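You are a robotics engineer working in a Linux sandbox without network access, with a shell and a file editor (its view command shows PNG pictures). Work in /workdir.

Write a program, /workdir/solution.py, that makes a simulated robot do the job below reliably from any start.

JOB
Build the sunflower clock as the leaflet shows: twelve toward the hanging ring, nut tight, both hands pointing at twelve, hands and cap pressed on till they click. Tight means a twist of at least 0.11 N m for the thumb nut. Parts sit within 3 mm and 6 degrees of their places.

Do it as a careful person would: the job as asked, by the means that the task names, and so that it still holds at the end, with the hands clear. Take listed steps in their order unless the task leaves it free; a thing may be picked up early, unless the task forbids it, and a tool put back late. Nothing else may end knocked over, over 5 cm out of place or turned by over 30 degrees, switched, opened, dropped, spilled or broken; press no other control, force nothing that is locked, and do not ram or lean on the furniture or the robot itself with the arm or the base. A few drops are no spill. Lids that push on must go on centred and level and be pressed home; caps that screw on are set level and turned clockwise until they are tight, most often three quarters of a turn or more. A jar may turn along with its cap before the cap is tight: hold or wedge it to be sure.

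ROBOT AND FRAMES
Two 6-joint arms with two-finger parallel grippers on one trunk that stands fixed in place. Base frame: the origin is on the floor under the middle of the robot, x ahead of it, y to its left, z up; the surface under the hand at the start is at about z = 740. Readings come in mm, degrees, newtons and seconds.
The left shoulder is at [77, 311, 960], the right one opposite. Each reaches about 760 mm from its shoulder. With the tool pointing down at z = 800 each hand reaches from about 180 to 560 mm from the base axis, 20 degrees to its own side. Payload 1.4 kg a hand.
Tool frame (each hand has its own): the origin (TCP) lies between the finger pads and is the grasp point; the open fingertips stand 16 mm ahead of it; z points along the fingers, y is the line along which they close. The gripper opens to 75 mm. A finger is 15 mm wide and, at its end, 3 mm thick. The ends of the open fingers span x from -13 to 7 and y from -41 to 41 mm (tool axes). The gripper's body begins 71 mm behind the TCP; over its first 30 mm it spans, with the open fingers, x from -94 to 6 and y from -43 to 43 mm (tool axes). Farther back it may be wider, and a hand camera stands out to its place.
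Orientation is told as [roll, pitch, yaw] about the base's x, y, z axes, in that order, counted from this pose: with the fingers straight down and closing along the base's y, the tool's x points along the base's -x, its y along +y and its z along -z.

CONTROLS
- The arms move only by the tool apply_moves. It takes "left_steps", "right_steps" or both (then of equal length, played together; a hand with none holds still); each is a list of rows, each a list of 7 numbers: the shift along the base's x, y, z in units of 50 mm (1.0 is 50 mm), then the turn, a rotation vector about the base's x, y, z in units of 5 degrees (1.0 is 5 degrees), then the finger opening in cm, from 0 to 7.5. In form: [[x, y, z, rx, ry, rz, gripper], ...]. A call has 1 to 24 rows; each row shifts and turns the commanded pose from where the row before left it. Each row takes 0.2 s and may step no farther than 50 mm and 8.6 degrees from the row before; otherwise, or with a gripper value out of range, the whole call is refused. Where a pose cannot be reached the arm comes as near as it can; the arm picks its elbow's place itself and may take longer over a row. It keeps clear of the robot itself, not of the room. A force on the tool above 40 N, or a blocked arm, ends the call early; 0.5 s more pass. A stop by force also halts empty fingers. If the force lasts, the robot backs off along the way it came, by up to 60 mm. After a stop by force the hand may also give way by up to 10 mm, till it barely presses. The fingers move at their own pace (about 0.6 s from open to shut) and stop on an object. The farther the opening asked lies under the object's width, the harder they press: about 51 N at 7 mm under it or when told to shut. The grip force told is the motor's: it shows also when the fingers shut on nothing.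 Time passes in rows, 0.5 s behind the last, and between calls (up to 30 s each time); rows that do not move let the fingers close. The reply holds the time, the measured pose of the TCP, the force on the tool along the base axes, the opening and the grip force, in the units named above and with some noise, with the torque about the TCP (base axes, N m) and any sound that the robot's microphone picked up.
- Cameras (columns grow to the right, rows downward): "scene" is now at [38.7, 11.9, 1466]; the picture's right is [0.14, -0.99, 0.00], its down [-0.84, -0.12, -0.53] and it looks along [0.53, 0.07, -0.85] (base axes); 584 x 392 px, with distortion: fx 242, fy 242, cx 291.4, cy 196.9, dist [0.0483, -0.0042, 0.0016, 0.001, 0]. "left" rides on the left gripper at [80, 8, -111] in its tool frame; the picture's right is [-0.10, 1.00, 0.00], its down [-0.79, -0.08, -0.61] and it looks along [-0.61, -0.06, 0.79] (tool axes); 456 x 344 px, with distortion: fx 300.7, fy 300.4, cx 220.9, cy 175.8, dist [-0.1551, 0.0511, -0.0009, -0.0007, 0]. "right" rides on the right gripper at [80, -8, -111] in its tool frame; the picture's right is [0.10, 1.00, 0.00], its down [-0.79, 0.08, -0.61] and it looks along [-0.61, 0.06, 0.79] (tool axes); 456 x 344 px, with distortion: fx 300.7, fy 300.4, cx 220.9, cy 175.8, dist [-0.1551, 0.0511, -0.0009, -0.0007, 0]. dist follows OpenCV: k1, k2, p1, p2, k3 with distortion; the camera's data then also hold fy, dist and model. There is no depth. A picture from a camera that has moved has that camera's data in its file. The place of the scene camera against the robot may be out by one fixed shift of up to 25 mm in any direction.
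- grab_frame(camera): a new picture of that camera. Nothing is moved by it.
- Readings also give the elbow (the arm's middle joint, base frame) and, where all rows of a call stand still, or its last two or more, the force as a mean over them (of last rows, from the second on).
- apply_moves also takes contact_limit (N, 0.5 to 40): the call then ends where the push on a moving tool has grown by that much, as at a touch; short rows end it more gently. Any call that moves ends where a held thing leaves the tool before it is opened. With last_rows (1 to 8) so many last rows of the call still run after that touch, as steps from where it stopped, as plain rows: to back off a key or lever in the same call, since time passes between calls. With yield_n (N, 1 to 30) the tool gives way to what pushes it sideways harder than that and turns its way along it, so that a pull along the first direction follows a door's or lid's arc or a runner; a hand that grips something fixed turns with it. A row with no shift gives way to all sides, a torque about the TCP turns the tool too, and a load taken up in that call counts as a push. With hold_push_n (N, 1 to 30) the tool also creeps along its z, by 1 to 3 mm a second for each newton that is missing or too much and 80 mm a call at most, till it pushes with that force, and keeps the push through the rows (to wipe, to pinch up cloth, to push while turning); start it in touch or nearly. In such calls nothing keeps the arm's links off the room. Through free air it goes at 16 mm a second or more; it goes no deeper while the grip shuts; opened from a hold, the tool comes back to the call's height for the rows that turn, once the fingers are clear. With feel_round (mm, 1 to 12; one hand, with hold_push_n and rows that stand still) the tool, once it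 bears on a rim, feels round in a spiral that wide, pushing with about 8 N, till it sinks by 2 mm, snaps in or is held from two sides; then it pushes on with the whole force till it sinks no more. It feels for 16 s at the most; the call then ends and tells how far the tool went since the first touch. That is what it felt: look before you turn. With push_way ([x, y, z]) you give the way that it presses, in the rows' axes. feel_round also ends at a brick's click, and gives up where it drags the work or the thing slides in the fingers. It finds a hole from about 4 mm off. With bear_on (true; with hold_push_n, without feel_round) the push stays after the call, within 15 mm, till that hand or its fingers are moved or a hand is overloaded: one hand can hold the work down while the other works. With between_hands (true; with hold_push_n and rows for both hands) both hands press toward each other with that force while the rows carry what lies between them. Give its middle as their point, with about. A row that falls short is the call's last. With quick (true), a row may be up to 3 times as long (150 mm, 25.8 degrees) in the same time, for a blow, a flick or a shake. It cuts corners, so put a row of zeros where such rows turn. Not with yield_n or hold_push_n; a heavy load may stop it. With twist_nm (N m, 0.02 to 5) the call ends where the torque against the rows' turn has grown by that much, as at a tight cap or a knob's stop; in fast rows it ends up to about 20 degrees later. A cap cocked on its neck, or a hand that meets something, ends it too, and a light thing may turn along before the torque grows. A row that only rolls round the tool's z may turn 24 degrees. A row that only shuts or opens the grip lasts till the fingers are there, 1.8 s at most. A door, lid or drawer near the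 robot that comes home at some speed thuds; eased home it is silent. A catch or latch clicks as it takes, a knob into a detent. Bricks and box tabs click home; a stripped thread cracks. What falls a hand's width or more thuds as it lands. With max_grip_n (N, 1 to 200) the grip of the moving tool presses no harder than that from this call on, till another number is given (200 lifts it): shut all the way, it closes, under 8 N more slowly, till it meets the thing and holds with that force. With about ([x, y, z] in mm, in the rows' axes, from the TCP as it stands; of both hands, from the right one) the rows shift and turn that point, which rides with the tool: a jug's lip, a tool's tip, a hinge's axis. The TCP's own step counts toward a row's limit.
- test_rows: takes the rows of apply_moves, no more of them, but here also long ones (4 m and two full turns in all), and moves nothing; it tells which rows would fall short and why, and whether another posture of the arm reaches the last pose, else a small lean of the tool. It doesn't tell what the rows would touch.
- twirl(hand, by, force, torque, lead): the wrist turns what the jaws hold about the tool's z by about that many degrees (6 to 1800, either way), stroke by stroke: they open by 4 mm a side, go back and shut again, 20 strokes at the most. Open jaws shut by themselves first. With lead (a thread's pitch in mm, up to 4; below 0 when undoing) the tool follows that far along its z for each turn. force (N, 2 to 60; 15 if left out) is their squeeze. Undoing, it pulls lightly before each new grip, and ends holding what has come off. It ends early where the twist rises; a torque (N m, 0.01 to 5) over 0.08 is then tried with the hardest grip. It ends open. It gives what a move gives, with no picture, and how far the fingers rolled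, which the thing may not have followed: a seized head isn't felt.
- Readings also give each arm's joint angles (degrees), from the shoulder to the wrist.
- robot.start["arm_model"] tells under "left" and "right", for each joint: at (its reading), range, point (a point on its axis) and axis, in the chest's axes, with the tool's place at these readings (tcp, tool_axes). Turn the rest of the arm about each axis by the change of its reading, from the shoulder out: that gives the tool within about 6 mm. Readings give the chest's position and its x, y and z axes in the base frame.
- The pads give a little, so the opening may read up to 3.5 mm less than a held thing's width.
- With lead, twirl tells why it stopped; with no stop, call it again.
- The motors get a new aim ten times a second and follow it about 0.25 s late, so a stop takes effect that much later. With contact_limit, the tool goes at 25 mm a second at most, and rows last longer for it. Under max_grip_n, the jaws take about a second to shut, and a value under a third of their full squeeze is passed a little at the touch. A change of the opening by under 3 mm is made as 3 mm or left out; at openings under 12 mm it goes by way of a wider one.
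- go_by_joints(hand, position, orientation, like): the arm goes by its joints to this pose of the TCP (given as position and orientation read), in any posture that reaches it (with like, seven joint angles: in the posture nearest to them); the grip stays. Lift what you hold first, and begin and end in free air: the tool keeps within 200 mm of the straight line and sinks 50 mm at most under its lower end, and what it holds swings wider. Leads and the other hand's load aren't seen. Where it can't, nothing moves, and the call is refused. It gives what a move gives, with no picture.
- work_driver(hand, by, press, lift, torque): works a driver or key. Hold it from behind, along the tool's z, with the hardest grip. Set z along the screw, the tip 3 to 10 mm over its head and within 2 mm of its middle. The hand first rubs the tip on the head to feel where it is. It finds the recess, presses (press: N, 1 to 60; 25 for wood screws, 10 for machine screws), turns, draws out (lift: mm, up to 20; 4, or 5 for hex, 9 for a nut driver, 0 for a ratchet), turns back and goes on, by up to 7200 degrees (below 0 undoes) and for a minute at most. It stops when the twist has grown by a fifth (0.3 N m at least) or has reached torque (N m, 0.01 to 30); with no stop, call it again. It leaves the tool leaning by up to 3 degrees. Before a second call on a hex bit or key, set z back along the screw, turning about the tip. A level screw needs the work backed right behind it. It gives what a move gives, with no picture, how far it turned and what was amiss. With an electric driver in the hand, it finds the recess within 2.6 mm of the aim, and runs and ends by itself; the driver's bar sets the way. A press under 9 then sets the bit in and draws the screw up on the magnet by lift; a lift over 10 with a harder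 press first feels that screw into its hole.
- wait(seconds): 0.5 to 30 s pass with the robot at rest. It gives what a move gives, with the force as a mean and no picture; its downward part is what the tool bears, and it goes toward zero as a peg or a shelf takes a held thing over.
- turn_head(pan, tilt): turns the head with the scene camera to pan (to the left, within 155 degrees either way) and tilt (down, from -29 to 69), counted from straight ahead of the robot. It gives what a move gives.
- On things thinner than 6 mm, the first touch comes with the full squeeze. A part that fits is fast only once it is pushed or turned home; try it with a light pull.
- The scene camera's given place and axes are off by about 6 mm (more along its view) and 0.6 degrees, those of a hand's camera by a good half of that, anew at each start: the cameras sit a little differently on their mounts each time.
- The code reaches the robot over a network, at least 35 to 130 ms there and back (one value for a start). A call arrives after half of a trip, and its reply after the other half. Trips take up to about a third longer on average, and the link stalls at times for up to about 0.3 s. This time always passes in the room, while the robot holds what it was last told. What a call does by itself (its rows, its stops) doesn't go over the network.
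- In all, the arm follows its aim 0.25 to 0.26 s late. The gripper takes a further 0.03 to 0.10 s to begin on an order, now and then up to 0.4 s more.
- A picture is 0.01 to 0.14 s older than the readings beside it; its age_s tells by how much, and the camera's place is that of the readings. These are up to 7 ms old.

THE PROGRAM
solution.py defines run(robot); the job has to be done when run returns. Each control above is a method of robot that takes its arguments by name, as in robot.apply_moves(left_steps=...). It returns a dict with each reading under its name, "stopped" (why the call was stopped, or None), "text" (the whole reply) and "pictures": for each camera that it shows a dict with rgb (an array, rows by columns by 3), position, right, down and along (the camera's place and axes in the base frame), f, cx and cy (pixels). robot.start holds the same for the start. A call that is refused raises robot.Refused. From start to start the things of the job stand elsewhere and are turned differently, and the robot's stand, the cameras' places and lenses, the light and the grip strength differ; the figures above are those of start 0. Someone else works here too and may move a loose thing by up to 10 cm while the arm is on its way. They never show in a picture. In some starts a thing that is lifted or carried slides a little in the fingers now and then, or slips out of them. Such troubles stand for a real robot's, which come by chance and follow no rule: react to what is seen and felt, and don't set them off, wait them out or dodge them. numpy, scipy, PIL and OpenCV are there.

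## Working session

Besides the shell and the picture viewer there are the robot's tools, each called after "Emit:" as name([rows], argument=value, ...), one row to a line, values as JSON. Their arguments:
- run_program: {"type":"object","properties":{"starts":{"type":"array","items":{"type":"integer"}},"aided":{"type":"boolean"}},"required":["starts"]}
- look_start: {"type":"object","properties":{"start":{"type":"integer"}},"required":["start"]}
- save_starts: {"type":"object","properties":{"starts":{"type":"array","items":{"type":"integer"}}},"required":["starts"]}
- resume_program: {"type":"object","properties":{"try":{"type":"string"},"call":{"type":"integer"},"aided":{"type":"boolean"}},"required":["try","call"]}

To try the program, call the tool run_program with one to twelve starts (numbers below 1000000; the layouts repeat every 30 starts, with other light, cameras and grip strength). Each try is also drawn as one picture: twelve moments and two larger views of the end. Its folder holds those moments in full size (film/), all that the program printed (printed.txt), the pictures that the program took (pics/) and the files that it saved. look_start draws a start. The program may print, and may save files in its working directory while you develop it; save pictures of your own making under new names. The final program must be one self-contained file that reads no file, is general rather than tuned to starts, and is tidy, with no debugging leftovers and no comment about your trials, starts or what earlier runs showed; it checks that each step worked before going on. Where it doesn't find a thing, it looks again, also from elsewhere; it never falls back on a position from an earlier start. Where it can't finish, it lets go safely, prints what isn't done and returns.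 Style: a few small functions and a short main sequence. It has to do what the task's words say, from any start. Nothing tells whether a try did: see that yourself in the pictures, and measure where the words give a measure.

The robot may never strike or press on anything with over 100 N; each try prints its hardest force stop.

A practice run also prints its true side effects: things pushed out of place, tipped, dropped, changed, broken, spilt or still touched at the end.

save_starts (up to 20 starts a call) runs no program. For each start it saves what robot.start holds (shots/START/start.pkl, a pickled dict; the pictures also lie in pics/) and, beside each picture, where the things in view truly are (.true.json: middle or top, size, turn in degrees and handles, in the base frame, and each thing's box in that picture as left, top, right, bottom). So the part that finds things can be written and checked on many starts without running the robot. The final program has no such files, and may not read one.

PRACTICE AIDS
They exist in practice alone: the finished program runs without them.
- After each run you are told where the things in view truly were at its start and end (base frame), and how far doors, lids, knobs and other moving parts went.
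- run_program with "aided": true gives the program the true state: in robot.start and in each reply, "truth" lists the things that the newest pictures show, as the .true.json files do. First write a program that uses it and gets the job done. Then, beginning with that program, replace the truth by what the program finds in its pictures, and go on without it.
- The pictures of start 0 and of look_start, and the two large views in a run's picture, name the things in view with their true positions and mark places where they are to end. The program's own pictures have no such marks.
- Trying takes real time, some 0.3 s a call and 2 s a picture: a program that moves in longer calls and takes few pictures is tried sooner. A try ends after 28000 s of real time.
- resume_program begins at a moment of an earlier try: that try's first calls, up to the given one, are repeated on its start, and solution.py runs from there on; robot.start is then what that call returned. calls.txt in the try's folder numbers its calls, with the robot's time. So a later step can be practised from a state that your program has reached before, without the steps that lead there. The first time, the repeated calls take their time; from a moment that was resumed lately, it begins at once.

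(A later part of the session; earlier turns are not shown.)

View /tmp/a.png

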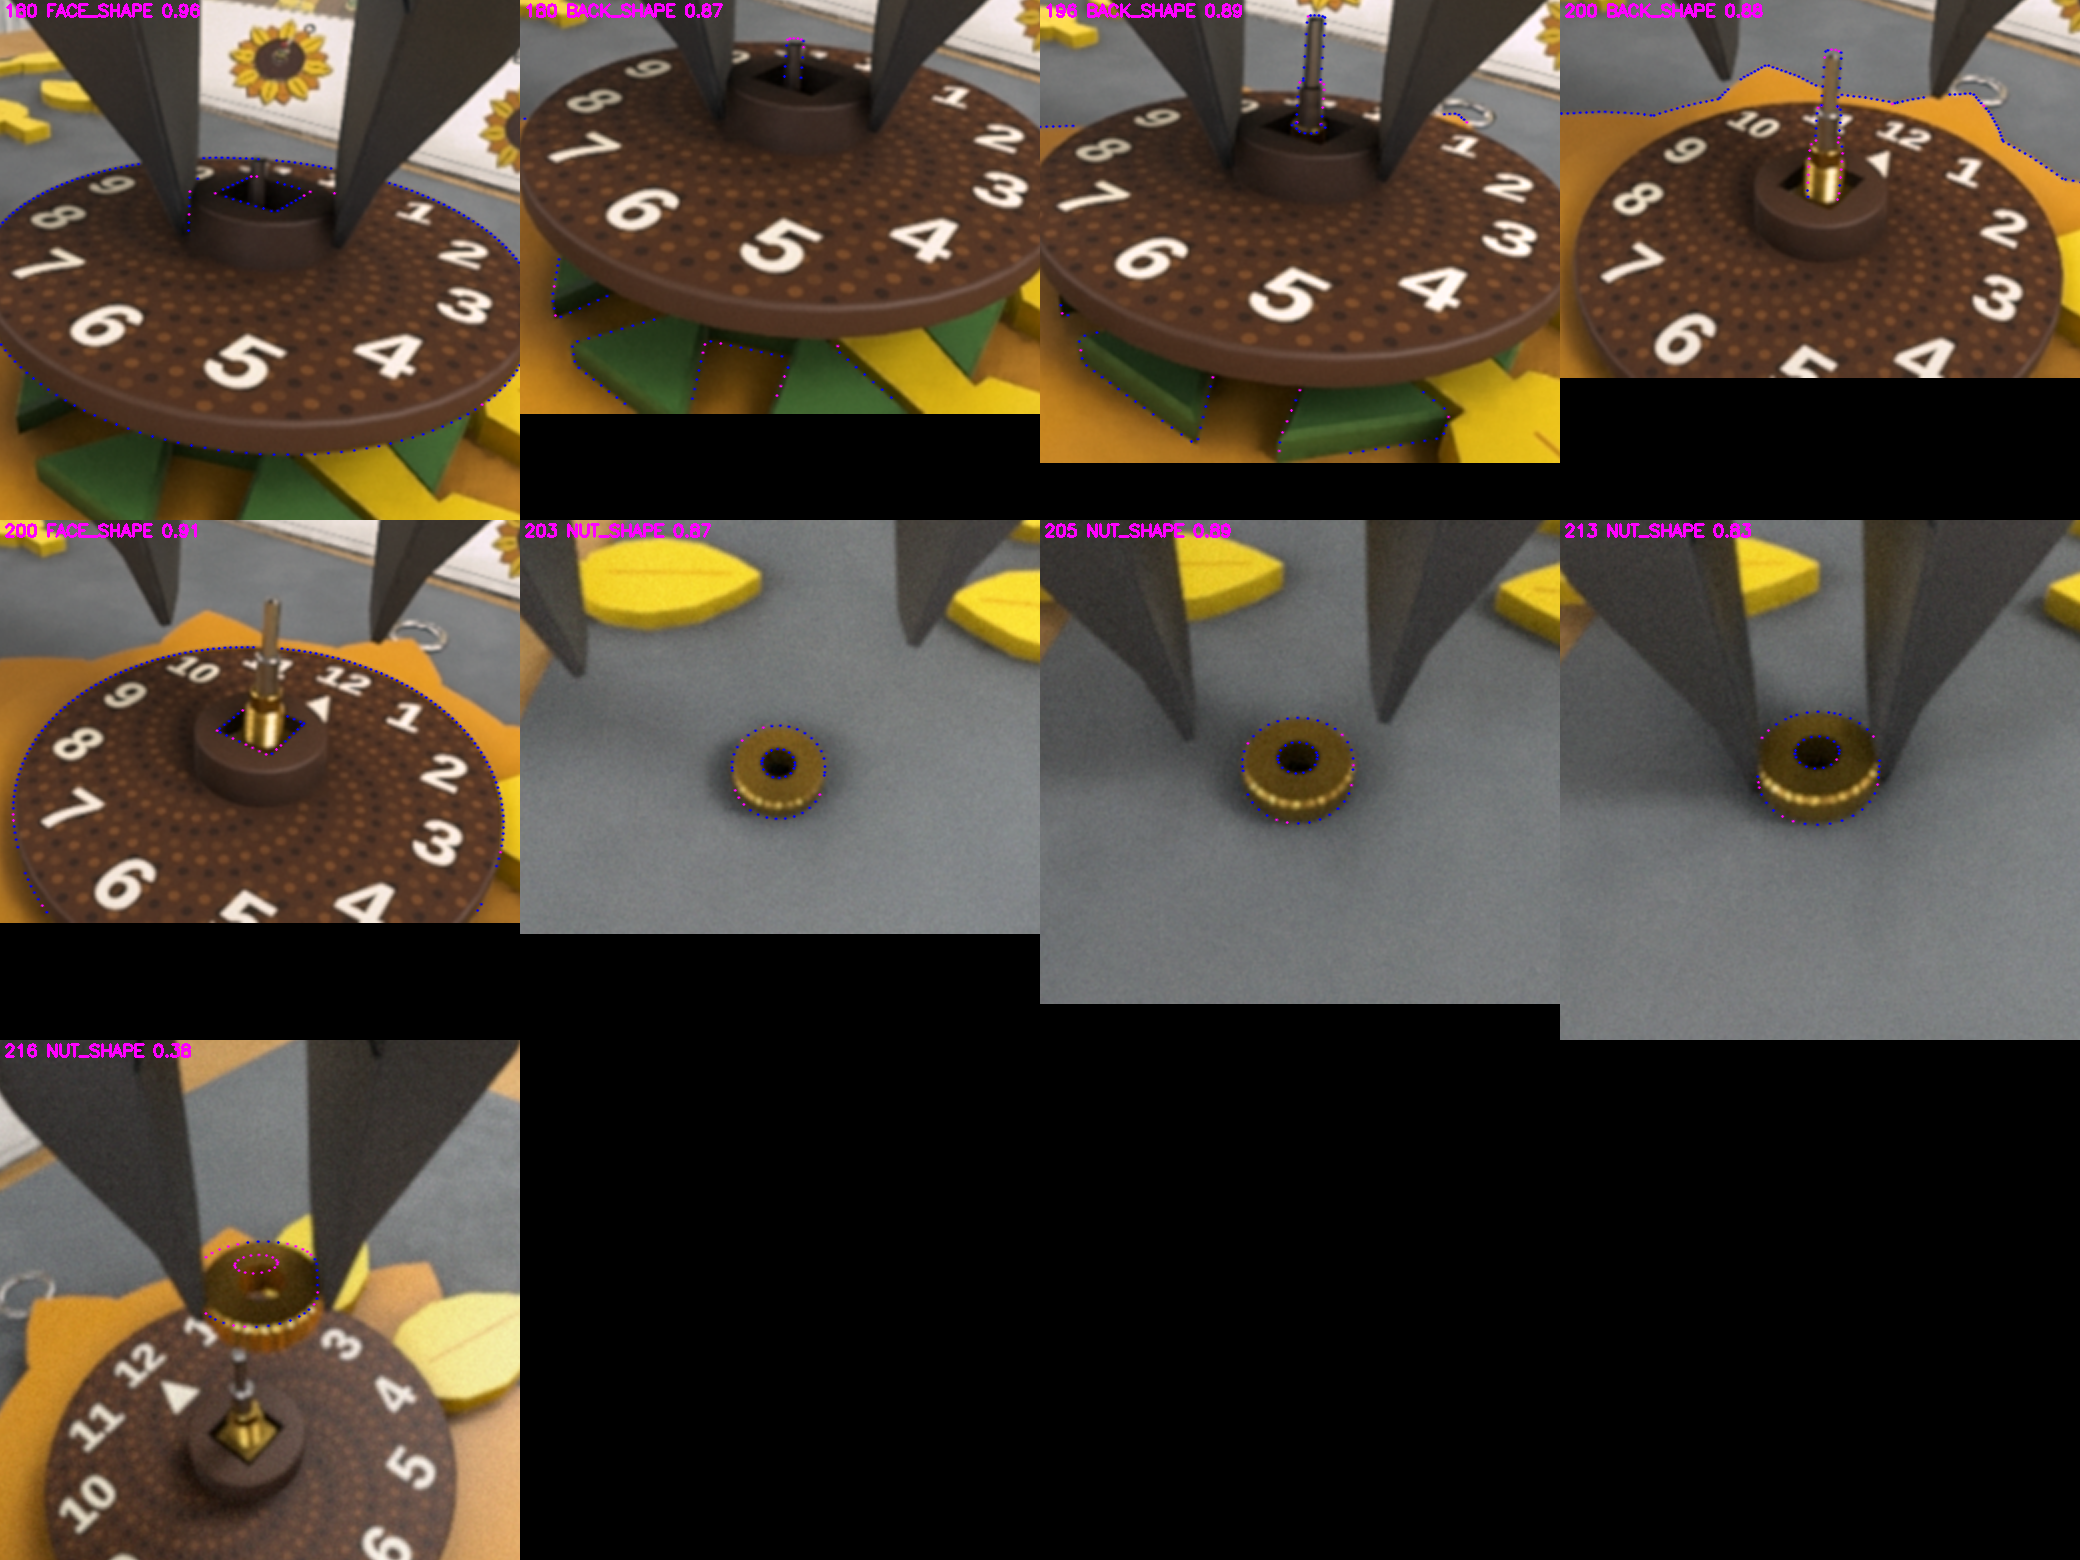

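```bash
cd /workdir && wc -l src/*.py && cat src/a_geometry.py src/b_shapes.py
```

```text
  135 src/a_geometry.py
  119 src/b_shapes.py
  246 src/c_vision.py
  157 src/d_arm.py
  324 src/e_bench.py
  212 src/f_steps.py
 1193 total
"""Builds the sunflower clock: petals, face, thumb nut, hour hand, minute hand, cap.

Lengths are in mm and angles in degrees; a pose is a 4 x 4 matrix in the base frame.
"""
import functools
import itertools
from collections import namedtuple
from operator import itemgetter

import cv2
import numpy as np
from numpy.linalg import inv, norm
from scipy.ndimage import gaussian_filter1d
from scipy.spatial import ConvexHull
from scipy.spatial.transform import Rotation

TABLE, BOARD = 740.0, 749.0
SIDES = {"left": 1, "right": -1}
second = itemgetter(1)


class Missed(Exception):
    """A step did not work out as it should."""


# ---------------------------------------------------------------- poses and joints

def frame(place=(0, 0, 0), yaw=0.0, pitch=0.0, roll=0.0):
    cy, cp, cr = np.cos(np.radians([yaw, pitch, roll]))
    sy, sp, sr = np.sin(np.radians([yaw, pitch, roll]))
    return np.array([[cy * cp, cy * sp * sr - sy * cr, cy * sp * cr + sy * sr, place[0]],
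                     [sy * cp, sy * sp * sr + cy * cr, sy * sp * cr - cy * sr, place[1]],
                     [-sp, cp * sr, cp * cr, place[2]], [0, 0, 0, 1]])


FLIP = frame(pitch=180)
TIP = np.array([2.0, 0, 16])  # middle of the fingertips in the tool frame


def carry(pose, points):
    return np.asarray(points) @ pose[:3, :3].T + pose[:3, 3]


def raised(pose, height):
    return frame((0, 0, height)) @ pose


def level(pose, height):
    return frame((*pose[:2, 3], height), heading(pose))


def unit(vectors):
    return vectors / norm(vectors, axis=-1, keepdims=True)


def wrap(angle, period=360):
    return (angle + period / 2) % period - period / 2


def bearing(vector):
    return np.degrees(np.arctan2(vector[1], vector[0]))


def heading(pose):
    return bearing(pose[:2, 0])


def tilt(pose):
    return np.degrees(np.arccos(np.clip(pose[2, 2], -1, 1)))


def apart(a, b):
    return norm(a[:2, 3] - b[:2, 3])


def nudge(pose, change):
    """The pose shifted and turned (rotation vector) along its own axes."""
    step = frame(change[:3])
    step[:3, :3] = Rotation.from_rotvec(change[3:], degrees=True).as_matrix()
    return pose @ step


def gap(a, b):
    """The change that nudges pose a into pose b."""
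    step = inv(a) @ b
    return np.r_[step[:3, 3], Rotation.from_matrix(step[:3, :3]).as_rotvec(degrees=True)]


def between(a, b, share):
    return nudge(a, share * gap(a, b))


def swung(pose, pivot, place):
    """The pose turned about a pivot till it lies in line with a place."""
    turn = frame(pivot)
    turn[:3, :3] = Rotation.align_vectors([place - pivot], [pose[:3, 3] - pivot])[0].as_matrix()
    return turn @ frame(-pivot) @ pose


def shoulder(side):
    return np.array([60.0, 300 * SIDES[side], 960])


def tool_pose(side, q):
    """Joints: swing, shoulder, elbow, wrist pitch, wrist roll, spin."""
    return (frame(shoulder(side), q[0]) @ frame((20, 0, 0), pitch=q[1]) @ frame((0, 0, 264), pitch=q[2] - 90)
            @ frame((245, 0, 60), pitch=q[3] - 90) @ frame((0, 0, -74), roll=q[4]) @ frame(yaw=q[5])
            @ frame((-44, 0, -166.3)) @ FLIP)


def joints_for(side, pose):
    """The joints that give a tool pose. The arm is never quite stretched: it falls short instead."""
    wrist = carry(pose, (-44, 0, -166.3)) - shoulder(side)
    swing = bearing(wrist)
    turn = frame(yaw=-swing) @ pose @ FLIP
    pitch = np.arctan2(turn[0, 2], turn[2, 2])
    roll, spin = -np.arcsin(turn[1, 2]), np.arctan2(turn[1, 0], turn[1, 1])
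    fore, up = np.hypot(245, 60), wrist[2] + 74 * np.cos(pitch)
    out = min(norm(wrist[:2]) - 20 + 74 * np.sin(pitch), np.sqrt(max(501 ** 2 - up ** 2, 0)))
    bend = np.arccos(np.clip((out ** 2 + up ** 2 - 264 ** 2 - fore ** 2) / (2 * 264 * fore), -1, 1))
    lift = np.arctan2(out, up) - np.arctan2(fore * np.sin(bend), 264 + fore * np.cos(bend))
    elbow = bend + np.arctan2(60, 245)
    return np.r_[swing, np.degrees([lift, elbow, pitch - lift - elbow + np.pi, roll, spin])]


def joint_margin(q):
    """How many degrees the joint nearest to its limit has left."""
    return min(q[1] + 20, q[2] - 43, 160 - q[2], 85 - abs(q[3]), 80 - abs(q[4]), 112 - abs(q[5]))


def rates(function, at):
    """The Jacobian of a function."""
    base = function(at)
    return np.column_stack([(function(at + 1e-3 * e) - base) * 1e3 for e in np.eye(len(at))])



# ---------------------------------------------------------------- shapes of the parts

class Shape:
    """A body made of convex solids, each given as (colour, corner points)."""

    def __init__(self, solids, spacing=2.0):
        self.solids = solids
        self.colours = np.array([colour for colour, _ in solids])
        self.points = np.vstack([points for _, points in solids])
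        self.radius = norm(self.points, axis=1).max()
        hulls = [ConvexHull(points) for _, points in solids]
        planes = [np.unique(hull.equations.round(5), axis=0) for hull in hulls]
        self.first = np.cumsum([0] + [len(p) for p in planes[:-1]])
        self.planes = np.vstack(planes).astype(np.float32)
        self.marks = np.array([[*mark, k] for k, hull in enumerate(hulls) for mark in edge_marks(hull, spacing)])

    def cast(self, eye, rays):
        """Distance and colour of the first solid that each ray meets, in the shape's own axes."""
        normals = self.planes[:, :3]
        slope = rays.astype(np.float32) @ normals.T
        slope[slope == 0] = 1e-9
        reach = -(normals @ eye + self.planes[:, 3]).astype(np.float32) / slope
        enter = np.maximum.reduceat(np.where(slope < 0, reach, 0), self.first, axis=1)
        leave = np.minimum.reduceat(np.where(slope > 0, reach, np.inf), self.first, axis=1)
        enter[enter >= leave] = np.inf
        return enter.min(1), self.colours[enter.argmin(1)]


def edge_marks(hull, spacing):
    """Points along a solid's edges, each with the edge's direction and its two faces' normals."""
    for i, neighbours in enumerate(hull.neighbors):
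        for j in neighbours[neighbours > i]:
            one, other = hull.equations[[i, j], :3]
            if one @ other < 0.9999:
                a, b = hull.points[np.intersect1d(hull.simplices[i], hull.simplices[j])]
                count = max(1, round(norm(b - a) / spacing))
                for share in (np.arange(count) + 0.5) / count:
                    yield [*(a + share * (b - a)), *unit(b - a), *one, *other]


def slab(half_outline, low, high, yaw=0.0):
    """A prism whose outline is mirrored in its x axis."""
    corners = [(x, y * s, z) for x, y in half_outline for s in (1, -1) for z in (low, high)]
    return carry(frame(yaw=yaw), np.unique(corners, axis=0))


def box(*ranges):
    return np.array(list(itertools.product(*ranges)), float)


def lathe(*profile, sides=24):
    angles = np.arange(sides) * 2 * np.pi / sides
    return np.array([(r * np.cos(a), r * np.sin(a), z) for r, z in profile for a in angles])


def clock_hand(colour, blade, bore):
    return Shape([(colour, lathe((9, 0), (9, 8.5), (8.5, 9))), (colour, slab(blade, 0, 3)),
                  ("hole", lathe((bore, 8.9), (bore, 9.05), sides=12))], 1.5)


@functools.cache
def fingers(opening):
    levels = [(16, -2, 0, 3.0), (-10.5, -27, 0.4, 7.5), (-55, -69, 22, 26)]
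    solids = []
    for s in (1, -1):
        rings = [[(x, s * (opening / 2 + y), z) for x, y in ((far, inner), (6, inner), (6, outer), (far, inner + 1))]
                 for z, far, inner, outer in levels]
        solids += [("dark", np.array(rings[0] + rings[1])), ("dark", np.array(rings[1] + rings[2]))]
    return Shape(solids)


PALM = Shape([("palm", box((-94, 10), (-70, 70), (-110, -60)))], 50)
TRAY = Shape([("grey", box((-170, 170), (-420, 420), (TABLE - BOARD, 0)))], 8)
ROUND_TRAY = Shape([("leaflet", box((180, 400), (-215, 215), (0, 300))),
                    ("counter", box((-400, 400), (-900, -585), (0, 220)))], 500)
STAND = Shape([("stand", box((0, 175), (-700, 700), (0, 895)))], 500)

# The clock's origin is the middle of the star's top, with x toward the hanging ring.
STAR = BOARD + 24
RING = np.array([135.0, 0, -3])
SLOTS = [frame(yaw=22.5 + 45 * k) @ frame((85, 0, 0)) for k in range(8)]
FACE_SEAT, NUT_SEAT, HOUR_SEAT, MINUTE_SEAT, CAP_SEAT = (frame((0, 0, z)) for z in (10, 28, 38.7, 50, 59))
BACK_SHAPE = Shape(
    [("foot", lathe((87, -24), (87, -5.5), sides=32)), ("orange", lathe((98.1, -5.5), (98.1, 0), sides=48)),
     ("green", np.vstack([slab([(33.15, 11.15)], 0, 7.35, 22.5 + 45 * k) for k in range(8)])),
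     ("boss", box((-7.8, 7.8), (-7.8, 7.8), (7.35, 23))), ("metal", lathe((4.3, 23), (4.3, 38.7), sides=12)),
     ("metal", lathe((3, 38.7), (3, 50), sides=12)), ("metal", lathe((2, 50), (2, 66), sides=12))]
    + [("orange", slab([(125, 0), (113, 12.4), (102, 20.2), (90, 26.5)], -5.5, 0, 45 * k)) for k in range(8)]
    + [("green", slab([(34.9, 2.4), (59.15, 16.07)], 0, 7.35, 45 * k)) for k in range(8)], 2.5)
PETAL_SHAPE = Shape([
    ("yellow", slab([(-50, 9.85), (-21.6, 6.7)], 0, 10)),
    ("yellow", slab([(-21.6, 11.4), (-8.9, 19.5), (7.9, 22.4), (25.7, 18.4), (40.1, 9), (50, 0)], 0, 10))])
FACE_SHAPE = Shape([("brown", lathe((66, 0), (66, 5), sides=64)), ("brown", lathe((18, 5), (18, 18))),
                    ("hole", box((-8.4, 8.4), (-8.4, 8.4), (17.9, 18.05)))])
NUT_SHAPE = Shape([("brass", lathe((13.3, 0), (14, 0.7), (14, 8.3), (13.3, 9), sides=32)),
                   ("hole", lathe((5, 8.9), (5, 9.05), sides=16))])
HOUR_SHAPE = clock_hand("green", [(6, 2.9), (24.3, 6), (40, 0)], 3.2)
MINUTE_SHAPE = clock_hand("white", [(6, 3), (38, 4), (60, 0)], 2.2)
CAP_SHAPE = Shape([("red", lathe((7.3, 0), (7.5, 7), (7.5, 9.2), (4, 12)))], 1.5)

# yaws: the turns to look for; hold: where the fingertips go to grip it; turns: how the hand may stand to it;
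# touches: where a fingertip may drag it; entries: the heights over its seat at which it has to find its way in,
# each with the aim that this takes
Part = namedtuple("Part", "name shape colour yaws width hold turns touches entries")
ALL_ROUND, ALONG, ORIGIN = range(0, 360, 15), (0, -25, 25, 180, 155, 205), np.zeros(3)
BACK = Part("clock back", BACK_SHAPE, "green", range(0, 45, 5), 16, np.array([0, 0, 11]), (0, 90, 180, 270),
            lathe((75, 0), sides=8), [(0, 0)])
PETAL = Part("petal", PETAL_SHAPE, "yellow", ALL_ROUND, 45, np.array([8, 0, 0]), (180, 0),
             np.vstack([box((8, -10, 28, -38), [0], [10]), box([8], (-11, 11), [10])]), [(7.35, 0.6)])
FACE = Part("face", FACE_SHAPE, "brown", [0], 36, np.array([0, 0, 5]), ALL_ROUND, lathe((42, 5), sides=8),
            [(56, 2), (13, 0.5)])
NUT = Part("thumb nut", NUT_SHAPE, "brass", [0], 28, ORIGIN, [0], box([0], [0], [9]), [(38, 1.2), (10.7, 0.6)])
HOUR = Part("hour hand", HOUR_SHAPE, "green", ALL_ROUND, 18, ORIGIN, ALONG, box([0], [0], [9]),
            [(27.3, 0.6), (11.3, 0.4)])
MINUTE = Part("minute hand", MINUTE_SHAPE, "white", range(0, 360, 10), 18, ORIGIN, ALONG, box([0], [0], [9]),
              [(16, 0.4)])
CAP = Part("cap", CAP_SHAPE, "red", [0], 15, ORIGIN, [0], box([0], [0], [12]), [(7, 0.4)])
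```

```bash
cd /workdir && cat src/c_vision.py
```

```text
# ---------------------------------------------------------------- seeing

def ramp(value, zero, one):
    return np.clip((value - zero) / (one - zero), 0, 1)


TINTS = {  # how much a hue, saturation and brightness look like each colour, from 0 to 1
    "yellow": lambda h, s, v: ramp(s * h, 8, 38) * (0.4 + 0.6 * ramp(h, 34, 42)) * ramp(h, 88, 70) * ramp(v, 0.1, 0.35),
    "green": lambda h, s, v: ramp(h, 50, 90) * ramp(h, 180, 150) * ramp(s, 0.1, 0.28),
    "orange": lambda h, s, v: ramp(h, 70, 48) * ramp(h, 10, 22) * ramp(s, 0.15, 0.85),
    "brass": lambda h, s, v: ramp(h, 70, 52) * ramp(h, 28, 38) * ramp(s, 0.3, 0.75) * ramp(v, 1.3, 0.5),
    "brown": lambda h, s, v: ramp(h, 44, 28) * ramp(h, -25, -5) * ramp(s, 0.08, 0.3) * ramp(v, 0.8, 0.45),
    "red": lambda h, s, v: ramp(abs(h), 20, 6) * ramp(s, 0.25, 0.65),
    "white": lambda h, s, v: ramp(v, 0.3, 1.0) * ramp(s, 0.45, 0.2),
    "grey": lambda h, s, v: ramp(s, 0.32, 0.2) * ramp(v, 0.15, 0.22) * ramp(v, 0.66, 0.56),
    "dark": lambda h, s, v: ramp(v, 0.6, 0.15) * ramp(s, 0.8, 0.3),
    "hole": lambda h, s, v: 1 - v ** 0.4,
}


def tint(rgb, colour):
    h, s, v = np.moveaxis(cv2.cvtColor(np.float32(rgb), cv2.COLOR_RGB2HSV), -1, 0)
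    return TINTS[colour](wrap(h - 90) + 90, s, v)


def white_balance(picture):
    rgb = picture["rgb"] / 255
    grey = rgb[(tint(rgb, "grey") > 0.5) & (rgb.max(2) > 0.3)]
    return np.median(grey[:, 1:2] / grey, axis=0) if len(grey) > 500 else np.ones(3)


def camera_pose(picture):
    pose = frame(picture["position"])
    pose[:3, :3] = Rotation.from_matrix(np.c_[picture["right"], picture["down"], picture["along"]]).as_matrix()
    return pose


class View:
    """A picture, the pose it was taken from, and the (shape, pose) pairs known to stand in it."""

    def __init__(self, picture, gains, pose, things=()):
        rgb = np.float32(picture["rgb"]) / 255
        self.rgb = np.float32(np.clip(rgb * (gains + (1 - gains) * ramp(rgb, 0.9, 1)), 0, 1))
        self.focal = np.array([picture["f"], picture.get("fy", picture["f"])])
        self.centre = np.array([picture["cx"], picture["cy"]])
        self.distortion = picture.get("dist", np.zeros(5))
        self.pose, self.things = pose, list(things)

    @property
    def eye(self):
        return self.pose[:3, 3]

    def project(self, points):
        local = carry(inv(self.pose), points)
        x, y = np.moveaxis(np.clip(local[..., :2] / np.maximum(local[..., 2:], 1e-3), -3, 3), -1, 0)
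        k1, k2, p1, p2, k3 = self.distortion
        rr = np.minimum(x * x + y * y, 3)
        scale = 1 + rr * (k1 + rr * (k2 + rr * k3))
        return np.stack([x * scale + 2 * p1 * x * y + p2 * (rr + 2 * x * x),
                         y * scale + 2 * p2 * x * y + p1 * (rr + 2 * y * y)], -1) * self.focal + self.centre

    def sample(self, pixels):
        return cv2.remap(self.rgb, np.float32(pixels), None, cv2.INTER_CUBIC,
                         borderMode=cv2.BORDER_REPLICATE).clip(0, 1)

    def covers(self, pixels):
        return np.all((pixels > 4) & (pixels < np.array(self.rgb.shape[1::-1]) - 5), axis=-1)

    def cast(self, points, extra=()):
        """Along the rays through the points: how far behind each the first thing lies, and its colour."""
        rays = points - self.eye
        ways = unit(rays)
        depth, colour = np.full(len(rays), np.inf), np.full(len(rays), "", "U8")
        for shape, pose in [*self.things, *extra]:
            eye = carry(inv(pose), self.eye)
            near = np.flatnonzero((ways @ (self.eye - pose[:3, 3])) ** 2 > eye @ eye - shape.radius ** 2)
            distance, hit = shape.cast(eye, ways[near] @ pose[:3, :3])
            first = distance < depth[near]
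            depth[near[first]], colour[near[first]] = distance[first], hit[first]
        return depth - norm(rays, axis=1), colour

    def look_up(self, points, extra=()):
        """The colours at a 2-D array of points, and which of them can be seen."""
        pixels = self.project(points)
        free = self.cast(points.reshape(-1, 3), extra)[0].reshape(points.shape[:2]) > -8
        return self.sample(pixels), self.covers(pixels) & free


def outline(view, shape, pose):
    """The marks on a shape's visible outline, with their colours and outward normals in the picture."""
    points = carry(pose, shape.marks[:, :3])
    way, one, other = (shape.marks[:, i:i + 3] @ pose[:3, :3].T for i in (3, 6, 9))
    rays = points - view.eye
    index = np.flatnonzero(((one * rays).sum(1) * (other * rays).sum(1) < 0) & view.covers(view.project(points)))
    points, rays, way = points[index], rays[index], way[index]
    out = unit(np.cross(rays, way))
    out *= (np.sign((out * (one + other)[index]).sum(1)) * (rays @ view.pose[:3, 2]) / view.focal[0])[:, None]
    colours = shape.colours[shape.marks[index, 12].astype(int)]
    keep = np.isin(colours, [*TINTS, "metal"])
    for offset, allowance in ((-2.5, 10), (-1, 4), (1, 10), (3, 10)):
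        behind, seen = view.cast(points + offset * out, [(shape, pose)])
        keep &= ((seen == colours) == (offset < 0)) & (behind > -allowance - 3 * norm(offset * out, axis=1))
    pixels = view.project(points)
    normals = unit(view.project(points + 0.1 * way) - pixels)[:, ::-1] * [1, -1]
    normals *= np.sign((normals * (view.project(points + out) - pixels)).sum(1))[:, None]
    return shape.marks[index[keep], :3], colours[keep], pixels[keep], normals[keep]


def find_edges(view, colours, pixels, normals, reach):
    """Along each normal: the offset in pixels at which the colour ends, and how sure that is."""
    steps = np.arange(-reach - 3, reach + 3.01, 0.5)
    lines = pixels[:, None] + steps[:, None] * normals[:, None]
    strips = sum(view.sample(lines + k * normals[:, None, ::-1] * [1, -1]) for k in (-1, 0, 1)) / 3
    drop = np.full(strips.shape[:2], 0.12)
    for colour in set(colours) - {"metal"}:
        own = tint(strips[colours == colour], colour)
        drop[colours == colour] = -6.3 * gaussian_filter1d(own, 2.5, axis=1, order=1)
    slope = norm(gaussian_filter1d(strips, 1.2, axis=1, order=1), axis=2)
    peak = (slope >= np.roll(slope, 1, 1)) & (slope > np.roll(slope, -1, 1)) & (abs(steps) <= reach)
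    best = (peak * drop * np.sqrt(slope) * np.exp(-0.5 * (steps / reach) ** 2)).argmax(1).clip(1, len(steps) - 2)
    row = np.arange(len(best))
    before, at, after = (slope[row, best + k] for k in (-1, 0, 1))
    fine = np.clip((before - after) / np.minimum(before - 2 * at + after, -1e-9), -1, 1) / 4
    return steps[best] + fine, ramp(drop[row, best], 0.02, 0.16) * ramp(at, 0.003, 0.012) * peak[row, best]


def edge_terms(view, shape, pose, reach):
    """Per outline mark: how it moves with the pose, how far off it is, and its weight."""
    marks, colours, pixels, normals = outline(view, shape, pose)
    if len(marks) == 0:
        return np.zeros((0, 8))
    slopes = rates(lambda change: (view.project(carry(nudge(pose, change), marks)) * normals).sum(1), np.zeros(6))
    return np.column_stack([slopes, *find_edges(view, colours, pixels, normals, reach)])


def fit(views, shape, guess, slack, reaches=(12, 8, 5, 3, 2, 2), axes=np.eye(4)):
    """The pose near a guess that lays the shape's outline on the pictures' edges, and the share that agrees.

    The slack tells how far the pose may stray along and round some axes that are fixed to the shape.
    """
    pose, stray = guess, rates(lambda change: gap(axes, nudge(np.eye(4), change) @ axes) / slack, np.zeros(6))
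    pull = stray.T @ stray
    for reach in reaches:
        terms = np.vstack([edge_terms(view, shape, pose, reach) for view in views])
        if len(terms) < 12:
            return pose, 0.0
        slopes, offsets, sure = terms[:, :6], terms[:, 6], terms[:, 7]
        change, back = np.zeros(6), gap(pose, guess)
        for scale in np.geomspace(reach, reach / 5, 6):
            weights = sure / (1 + ((offsets - slopes @ change) / scale) ** 2) ** 2
            change = np.linalg.solve(slopes.T @ (slopes * weights[:, None]) + pull,
                                     slopes.T @ (weights * offsets) + pull @ back)
        pose = nudge(pose, change)
    return pose, float(np.mean((sure > 0.2) & (abs(offsets - slopes @ change) < 1)))


def stencil(shape, colour, yaw, slant, step):
    """What a shape covers of a plan view, seen at a slant, and a band round that."""
    solids = [carry(frame(yaw=yaw), points) for own, points in shape.solids if own == colour]
    flat = [(points[:, :2] + points[:, 2:] * slant) / step for points in solids]
    band = max(2, round(6 / step))
    half = int(max(abs(points).max() for points in flat)) + band + 2
    inner = np.zeros((2 * half + 1, 2 * half + 1), np.uint8)
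    for points in flat:
        cv2.fillConvexPoly(inner, cv2.convexHull(np.int32((points + half) * 16)), 1, shift=4)
    grown = cv2.dilate(inner, cv2.getStructuringElement(cv2.MORPH_ELLIPSE, (2 * band + 1, 2 * band + 1)))
    return np.float32(inner), np.float32(grown - inner)


def search(view, shape, colour, yaws, middle, half, step):
    """Yields (score, pose), best first, where the picture, laid flat, has a patch of that colour and shape."""
    x, y = np.meshgrid(*(np.arange(-reach, reach, step) for reach in half))
    points = np.stack([x, y, 0 * x], -1) + middle
    rgb, seen = view.look_up(points)
    seen = cv2.erode(np.float32(seen), np.ones((5, 5)))
    wide = np.ones((int(shape.points[:, 1].max() / step) * 2 + 5,) * 2)
    own = cv2.morphologyEx(np.float32(tint(rgb, colour)), cv2.MORPH_TOPHAT, wide) * seen
    ray = middle - view.eye
    scores = []
    for yaw in yaws:
        means = []
        for mask in stencil(shape, colour, yaw, ray[:2] / max(-ray[2], 20), step):
            total, area = (cv2.filter2D(image, -1, mask, borderType=cv2.BORDER_CONSTANT) for image in (own, seen))
            means.append((total / np.maximum(area, 0.5), area / mask.sum()))
        scores.append((means[0][0] - means[1][0]) * ramp(means[0][1], 0.2, 0.8) * ramp(means[1][1], 0.1, 0.5))
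    best, turn = np.max(scores, 0), np.argmax(scores, 0)
    while best.max() > 0:
        at = np.unravel_index(best.argmax(), best.shape)
        pose = frame(points[at], yaws[turn[at]])
        yield float(best[at]), pose
        best[norm(carry(inv(pose), points) / (1.3, 0.8, 1), axis=2) < shape.radius] = 0


def spot(view, part, middle, half, step, count, resting):
    """The likeliest few (pose, score) pairs of a part; resting(pose) tells the height and slack it has there."""
    found = []
    reaches = np.geomspace(2 + 6 * view.focal[0] / norm(middle - view.eye), 2, 5)
    for score, pose in itertools.islice(search(view, part.shape, part.colour, part.yaws, middle, half, step), count):
        height, slack = resting(pose)
        ray = pose[:3, 3] - view.eye
        pose = frame(ray * (height - pose[2, 3]) / ray[2]) @ pose
        guesses = [pose, pose @ frame((10, 0, 0), 180)] if part is PETAL else [pose]
        pose, share = max((fit([view], part.shape, guess, slack, reaches) for guess in guesses), key=second)
        if part is FACE:
            pose, match = toward_twelve(view, pose)
            share *= ramp(match, 0.2, 0.5)
        found.append((pose, min(2 * score, 1) * share))
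    return sorted(found, key=second, reverse=True)


def toward_ring(view, clock):
    """A clock pose, turned so that it points at the hanging ring."""
    circles = np.array([lathe((radius, 0)) + RING for radius in (12, 5, 19)])
    shifted = np.vstack([circles + (x, y, 0) for x in (-2, 0, 2) for y in (-2, 0, 2)])

    def contrast(pose):
        rgb, seen = view.look_up(carry(pose, shifted))
        on, inside, outside = np.moveaxis(rgb[..., 2].reshape(9, 3, -1), 1, 0)
        return np.mean(on - np.maximum(inside, outside), axis=1).max() * seen.mean()

    return max((clock @ frame(yaw=yaw) for yaw in range(0, 360, 45)), key=contrast)


@functools.cache
def dial():
    """Points in rings round the face, and how light its numerals and its pointer make each."""
    drawing, font = np.zeros((700, 700), np.float32), cv2.FONT_HERSHEY_SIMPLEX
    for hour in range(1, 13):
        width, height = cv2.getTextSize(str(hour), font, 2.6, 10)[0]
        x, y = 350 + 258 * np.sin(hour * np.pi / 6), 350 - 258 * np.cos(hour * np.pi / 6)
        cv2.putText(drawing, str(hour), (int(x - width / 2) + 3, int(y + height / 2) - 4), font, 2.6, 1, 10)
    cv2.fillConvexPoly(drawing, np.array([(350, 145), (325, 190), (375, 190)]), 1)
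    points = np.array([lathe((radius, 5.5), sides=720) for radius in range(28, 63)])
    pixels = np.float32(350 - 5 * points[..., 1::-1])
    light = cv2.remap(cv2.GaussianBlur(drawing, (0, 0), 5), pixels, None, cv2.INTER_LINEAR)
    return points, light - light.mean()


def toward_twelve(view, face):
    """A face pose, turned so that it points at the twelve, and how well the numerals match."""
    points, drawn = dial()
    rgb, seen = view.look_up(carry(face, points))
    light = (rgb[..., 2] - rgb[..., 2][seen].sum() / max(seen.sum(), 1)) * seen
    match = np.fft.irfft(np.fft.rfft(light) * np.fft.rfft(drawn).conj()).sum(0)
    return face @ frame(yaw=match.argmax() / 2), match.max() / (norm(light) * norm(drawn) + 1e-9)
```

```bash
cd /workdir && cat src/d_arm.py
```

```text
# ---------------------------------------------------------------- moving

CRUISE = 885.0  # height of the tool between places
STIFFNESS = np.array([80, 80, 80, 20, 20, 10]) * 1000 * np.radians(1) ** 2  # N mm for one degree squared
FRICTION = np.array([[-0.5, -1.9, -1.1, -1.15, -0.75, -0.7], [0.5, 1.3, 1.1, 1.15, 0.75, 0.7]])
LIMITS = np.array([140, 110, 170, 85.5, 85, 116])
HOME = np.array([0, 30, 90, 60, 0, 0])


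class Arm:
    """An arm whose readings are off by errors, and whose aim has to lead them against friction."""

    def __init__(self, robot, side):
        self.robot, self.side = robot, side
        self.errors, self.leads = np.zeros(9), FRICTION.copy()
        self.read(robot.start)
        self.aim, self.opening = self.joints, 75.0
        self.held, self.hold, self.picture = None, None, None
        picture = robot.start["pictures"][side]
        self.gains = white_balance(picture)
        self.mount = self.told_mount = inv(self.pose) @ camera_pose(picture)

    @property
    def pose(self):
        return self.pose_at(self.joints, self.errors)

    @property
    def bears(self):
        """Whether the shoulder leans on something."""
        return (self.aim - self.joints)[1] > 2.3

    def offset(self, errors):
        """The errors are six joint angles and a shift; in the home posture the angles don't move the tool."""
        return errors[6:] + (tool_pose(self.side, HOME) - tool_pose(self.side, HOME + errors[:6]))[:3, 3]

    def pose_at(self, q, errors):
        """The tool's true pose at some joint readings."""
        return frame(self.offset(errors)) @ tool_pose(self.side, q + errors[:6])

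    def joints_at(self, pose):
        """The joint readings that bring the tool truly to a pose, or as near as is safe."""
        pose = tool_pose(self.side, np.clip(joints_for(self.side, pose), -LIMITS, LIMITS))
        return np.clip(joints_for(self.side, frame(-self.offset(self.errors)) @ pose) - self.errors[:6], -LIMITS, LIMITS)

    def read(self, reply):
        s, side = SIDES[self.side], self.side
        a = reply[side + "_joint angles"]
        q = np.array([-s * a[0], a[1], a[3], a[4], s * (a[5] - 90), s * a[6]])
        miss = reply[side + "_position"] - tool_pose(side, q)[:3, 3]
        self.joints = q + np.linalg.pinv(rates(lambda x: tool_pose(side, x)[:3, 3], q)) @ miss
        self.width, self.force = reply[side + "_width"], np.array(reply[side + "_wrist_force"])
        self.clicked = "click" in reply["text"]

    def play(self, aims, rest=1):
        """Sends the aim through a list of joint vectors, a row each where the step allows."""
        poses, rows = [tool_pose(self.side, q) for q in (self.aim, *aims, *[aims[-1]] * rest)], []
        for a, b in zip(poses, poses[1:]):
            shift, turn = b[:3, 3] - a[:3, 3], a[:3, :3] @ gap(a, b)[3:]
            count = int(max(norm(shift) / 49, norm(turn) / 8.5)) + 1
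            rows += [[*(shift / count / 50), *(turn / count / 5), self.opening / 10]] * count
        self.aim, self.picture = aims[-1], None
        for first in range(0, len(rows), 24):
            reply = self.robot.apply_moves(**{self.side + "_steps": np.array(rows[first:first + 24]).tolist()})
            self.read(reply)
            if reply["stopped"] or "now the measured one" in reply["text"]:
                self.aim = self.joints
                raise Missed(f"the {self.side} arm was stopped: {reply['stopped']}")

    def follow(self, path, rest=1, learn=True):
        """Takes the joints along a path, and learns how far each one lags."""
        aims, aim, last, run = [], self.aim, self.joints, np.zeros(6)
        for q in path:
            step = np.where(abs(q - last) > np.where((q - last) * run > 0, 0, 0.06), q - last, 0)
            run = np.where(step * run < 0, 0, run) + step
            aim = np.where(step != 0, q + np.where(step > 0, self.leads[1], self.leads[0]), aim)
            last = last + step
            aims.append(aim)
        self.play(aims, rest)
        if learn:
            lag = np.clip(self.aim - self.joints, FRICTION - 0.8, FRICTION + 0.8)
            self.leads += (run * [[-1], [1]] > 1) * (lag - self.leads) / 2

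    def edge(self, point, shift, turn=0.0):
        """Shifts a point of the tool a little: sideways and round with the wrist, down with the shoulder."""
        def place(q):
            pose = self.pose_at(q, self.errors)
            return np.r_[carry(pose, point), wrap(heading(pose) - facing)]

        facing, step, lag = heading(self.pose), np.zeros(6), self.aim - self.joints
        slopes = rates(place, self.joints)
        step[1] = shift[2] / slopes[2, 1]
        step[3:] = np.linalg.solve(slopes[[0, 1, 3], 3:], (np.r_[shift, turn] - slopes @ step)[[0, 1, 3]])
        step[5] *= turn != 0
        step[3:5] = np.linalg.solve(slopes[:2, 3:5], shift[:2] - slopes[:2, [1, 5]] @ step[[1, 5]])
        lead = 0.7 * np.where(step > 0, self.leads[1], self.leads[0])
        step += np.where((abs(step) > 0.04) & ((lead - lag) * step > 0), lead - lag, 0)
        step[[0, 2]] = -lag[[0, 2]]
        self.play([self.aim + step], rest=1)

    def settle(self, point, place, tolerance=0.8):
        """Edges a point of the tool to a place near it, and no higher than it is."""
        for _ in range(5):
            miss = place - carry(self.pose, point)
            if norm(miss[:2]) < tolerance and miss[2] > -2:
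                return
            self.edge(point, np.r_[miss[:2], min(miss[2], 0)])

    def push(self, force, rest=1):
        """Bears down with a force in newtons, without a sideways part."""
        give = -force * rates(lambda q: tool_pose(self.side, q)[2:3, 3], self.joints)[0] / STIFFNESS
        end = self.joints + give + np.clip(give, *self.leads)
        self.play(np.linspace(self.aim, end, int(abs(end - self.aim).max() / 1.5) + 2)[1:], rest)

    def line(self, start, end, speed):
        """The joints along a straight way, which slows down toward its end."""
        change = gap(start, end)
        count = int(max(norm(change[:3]) / speed, norm(change[3:]) / 6) * 1.5) + 1
        shares = np.sin(np.arange(1, count + 1) / count * np.pi / 2)
        return [self.joints_at(between(start, end, share)) for share in shares]

    def slide(self, pose, speed=20, **options):
        self.follow(self.line(self.pose, pose, speed), **options)

    def travel(self, pose):
        """Goes up, over at cruising height, and down to a pose."""
        over = [raised(end, max(0, CRUISE - end[2, 3])) for end in (self.pose, pose)]
        start, end = (joints_for(self.side, p) for p in over)
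        count = int(max(apart(*over) / 40, abs(end - start).max() / 7)) + 1
        across = [tool_pose(self.side, q) for q in np.linspace(start, end, count + 1)[1:]]
        self.follow(self.line(self.pose, over[0], 40)
                    + [self.joints_at(raised(p, max(0, CRUISE - p[2, 3]))) for p in across]
                    + self.line(over[1], pose, 40))

    def park(self):
        away = frame((270, 440 * SIDES[self.side], 1010), pitch=-15) @ FLIP
        if apart(self.pose, away) > 25:
            self.travel(away)

    def set_opening(self, opening):
        self.opening = opening
        self.play([self.aim], rest=1)

    def look(self, things=()):
        self.picture = self.picture or self.robot.grab_frame(camera=self.side)["pictures"][self.side]
        self.joints = joints_for(self.side, camera_pose(self.picture) @ inv(self.told_mount))
        own = [(fingers(round(self.width)), self.pose), (PALM, self.pose)]
        return View(self.picture, self.gains, self.pose @ self.mount, [*own, *things])

    def find_fingers(self):
        """Finds out how the camera sits, from where it sees the open fingers."""
        view = self.look()
        shape = view.things.pop(0)[0]
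        seen, share = fit([view], shape, self.pose, (5, 5, 5, 0.3, 0.3, 0.3), (20, 12, 8, 5, 3, 2, 2))
        if share > 0.4:
            self.mount = inv(seen) @ view.pose
```

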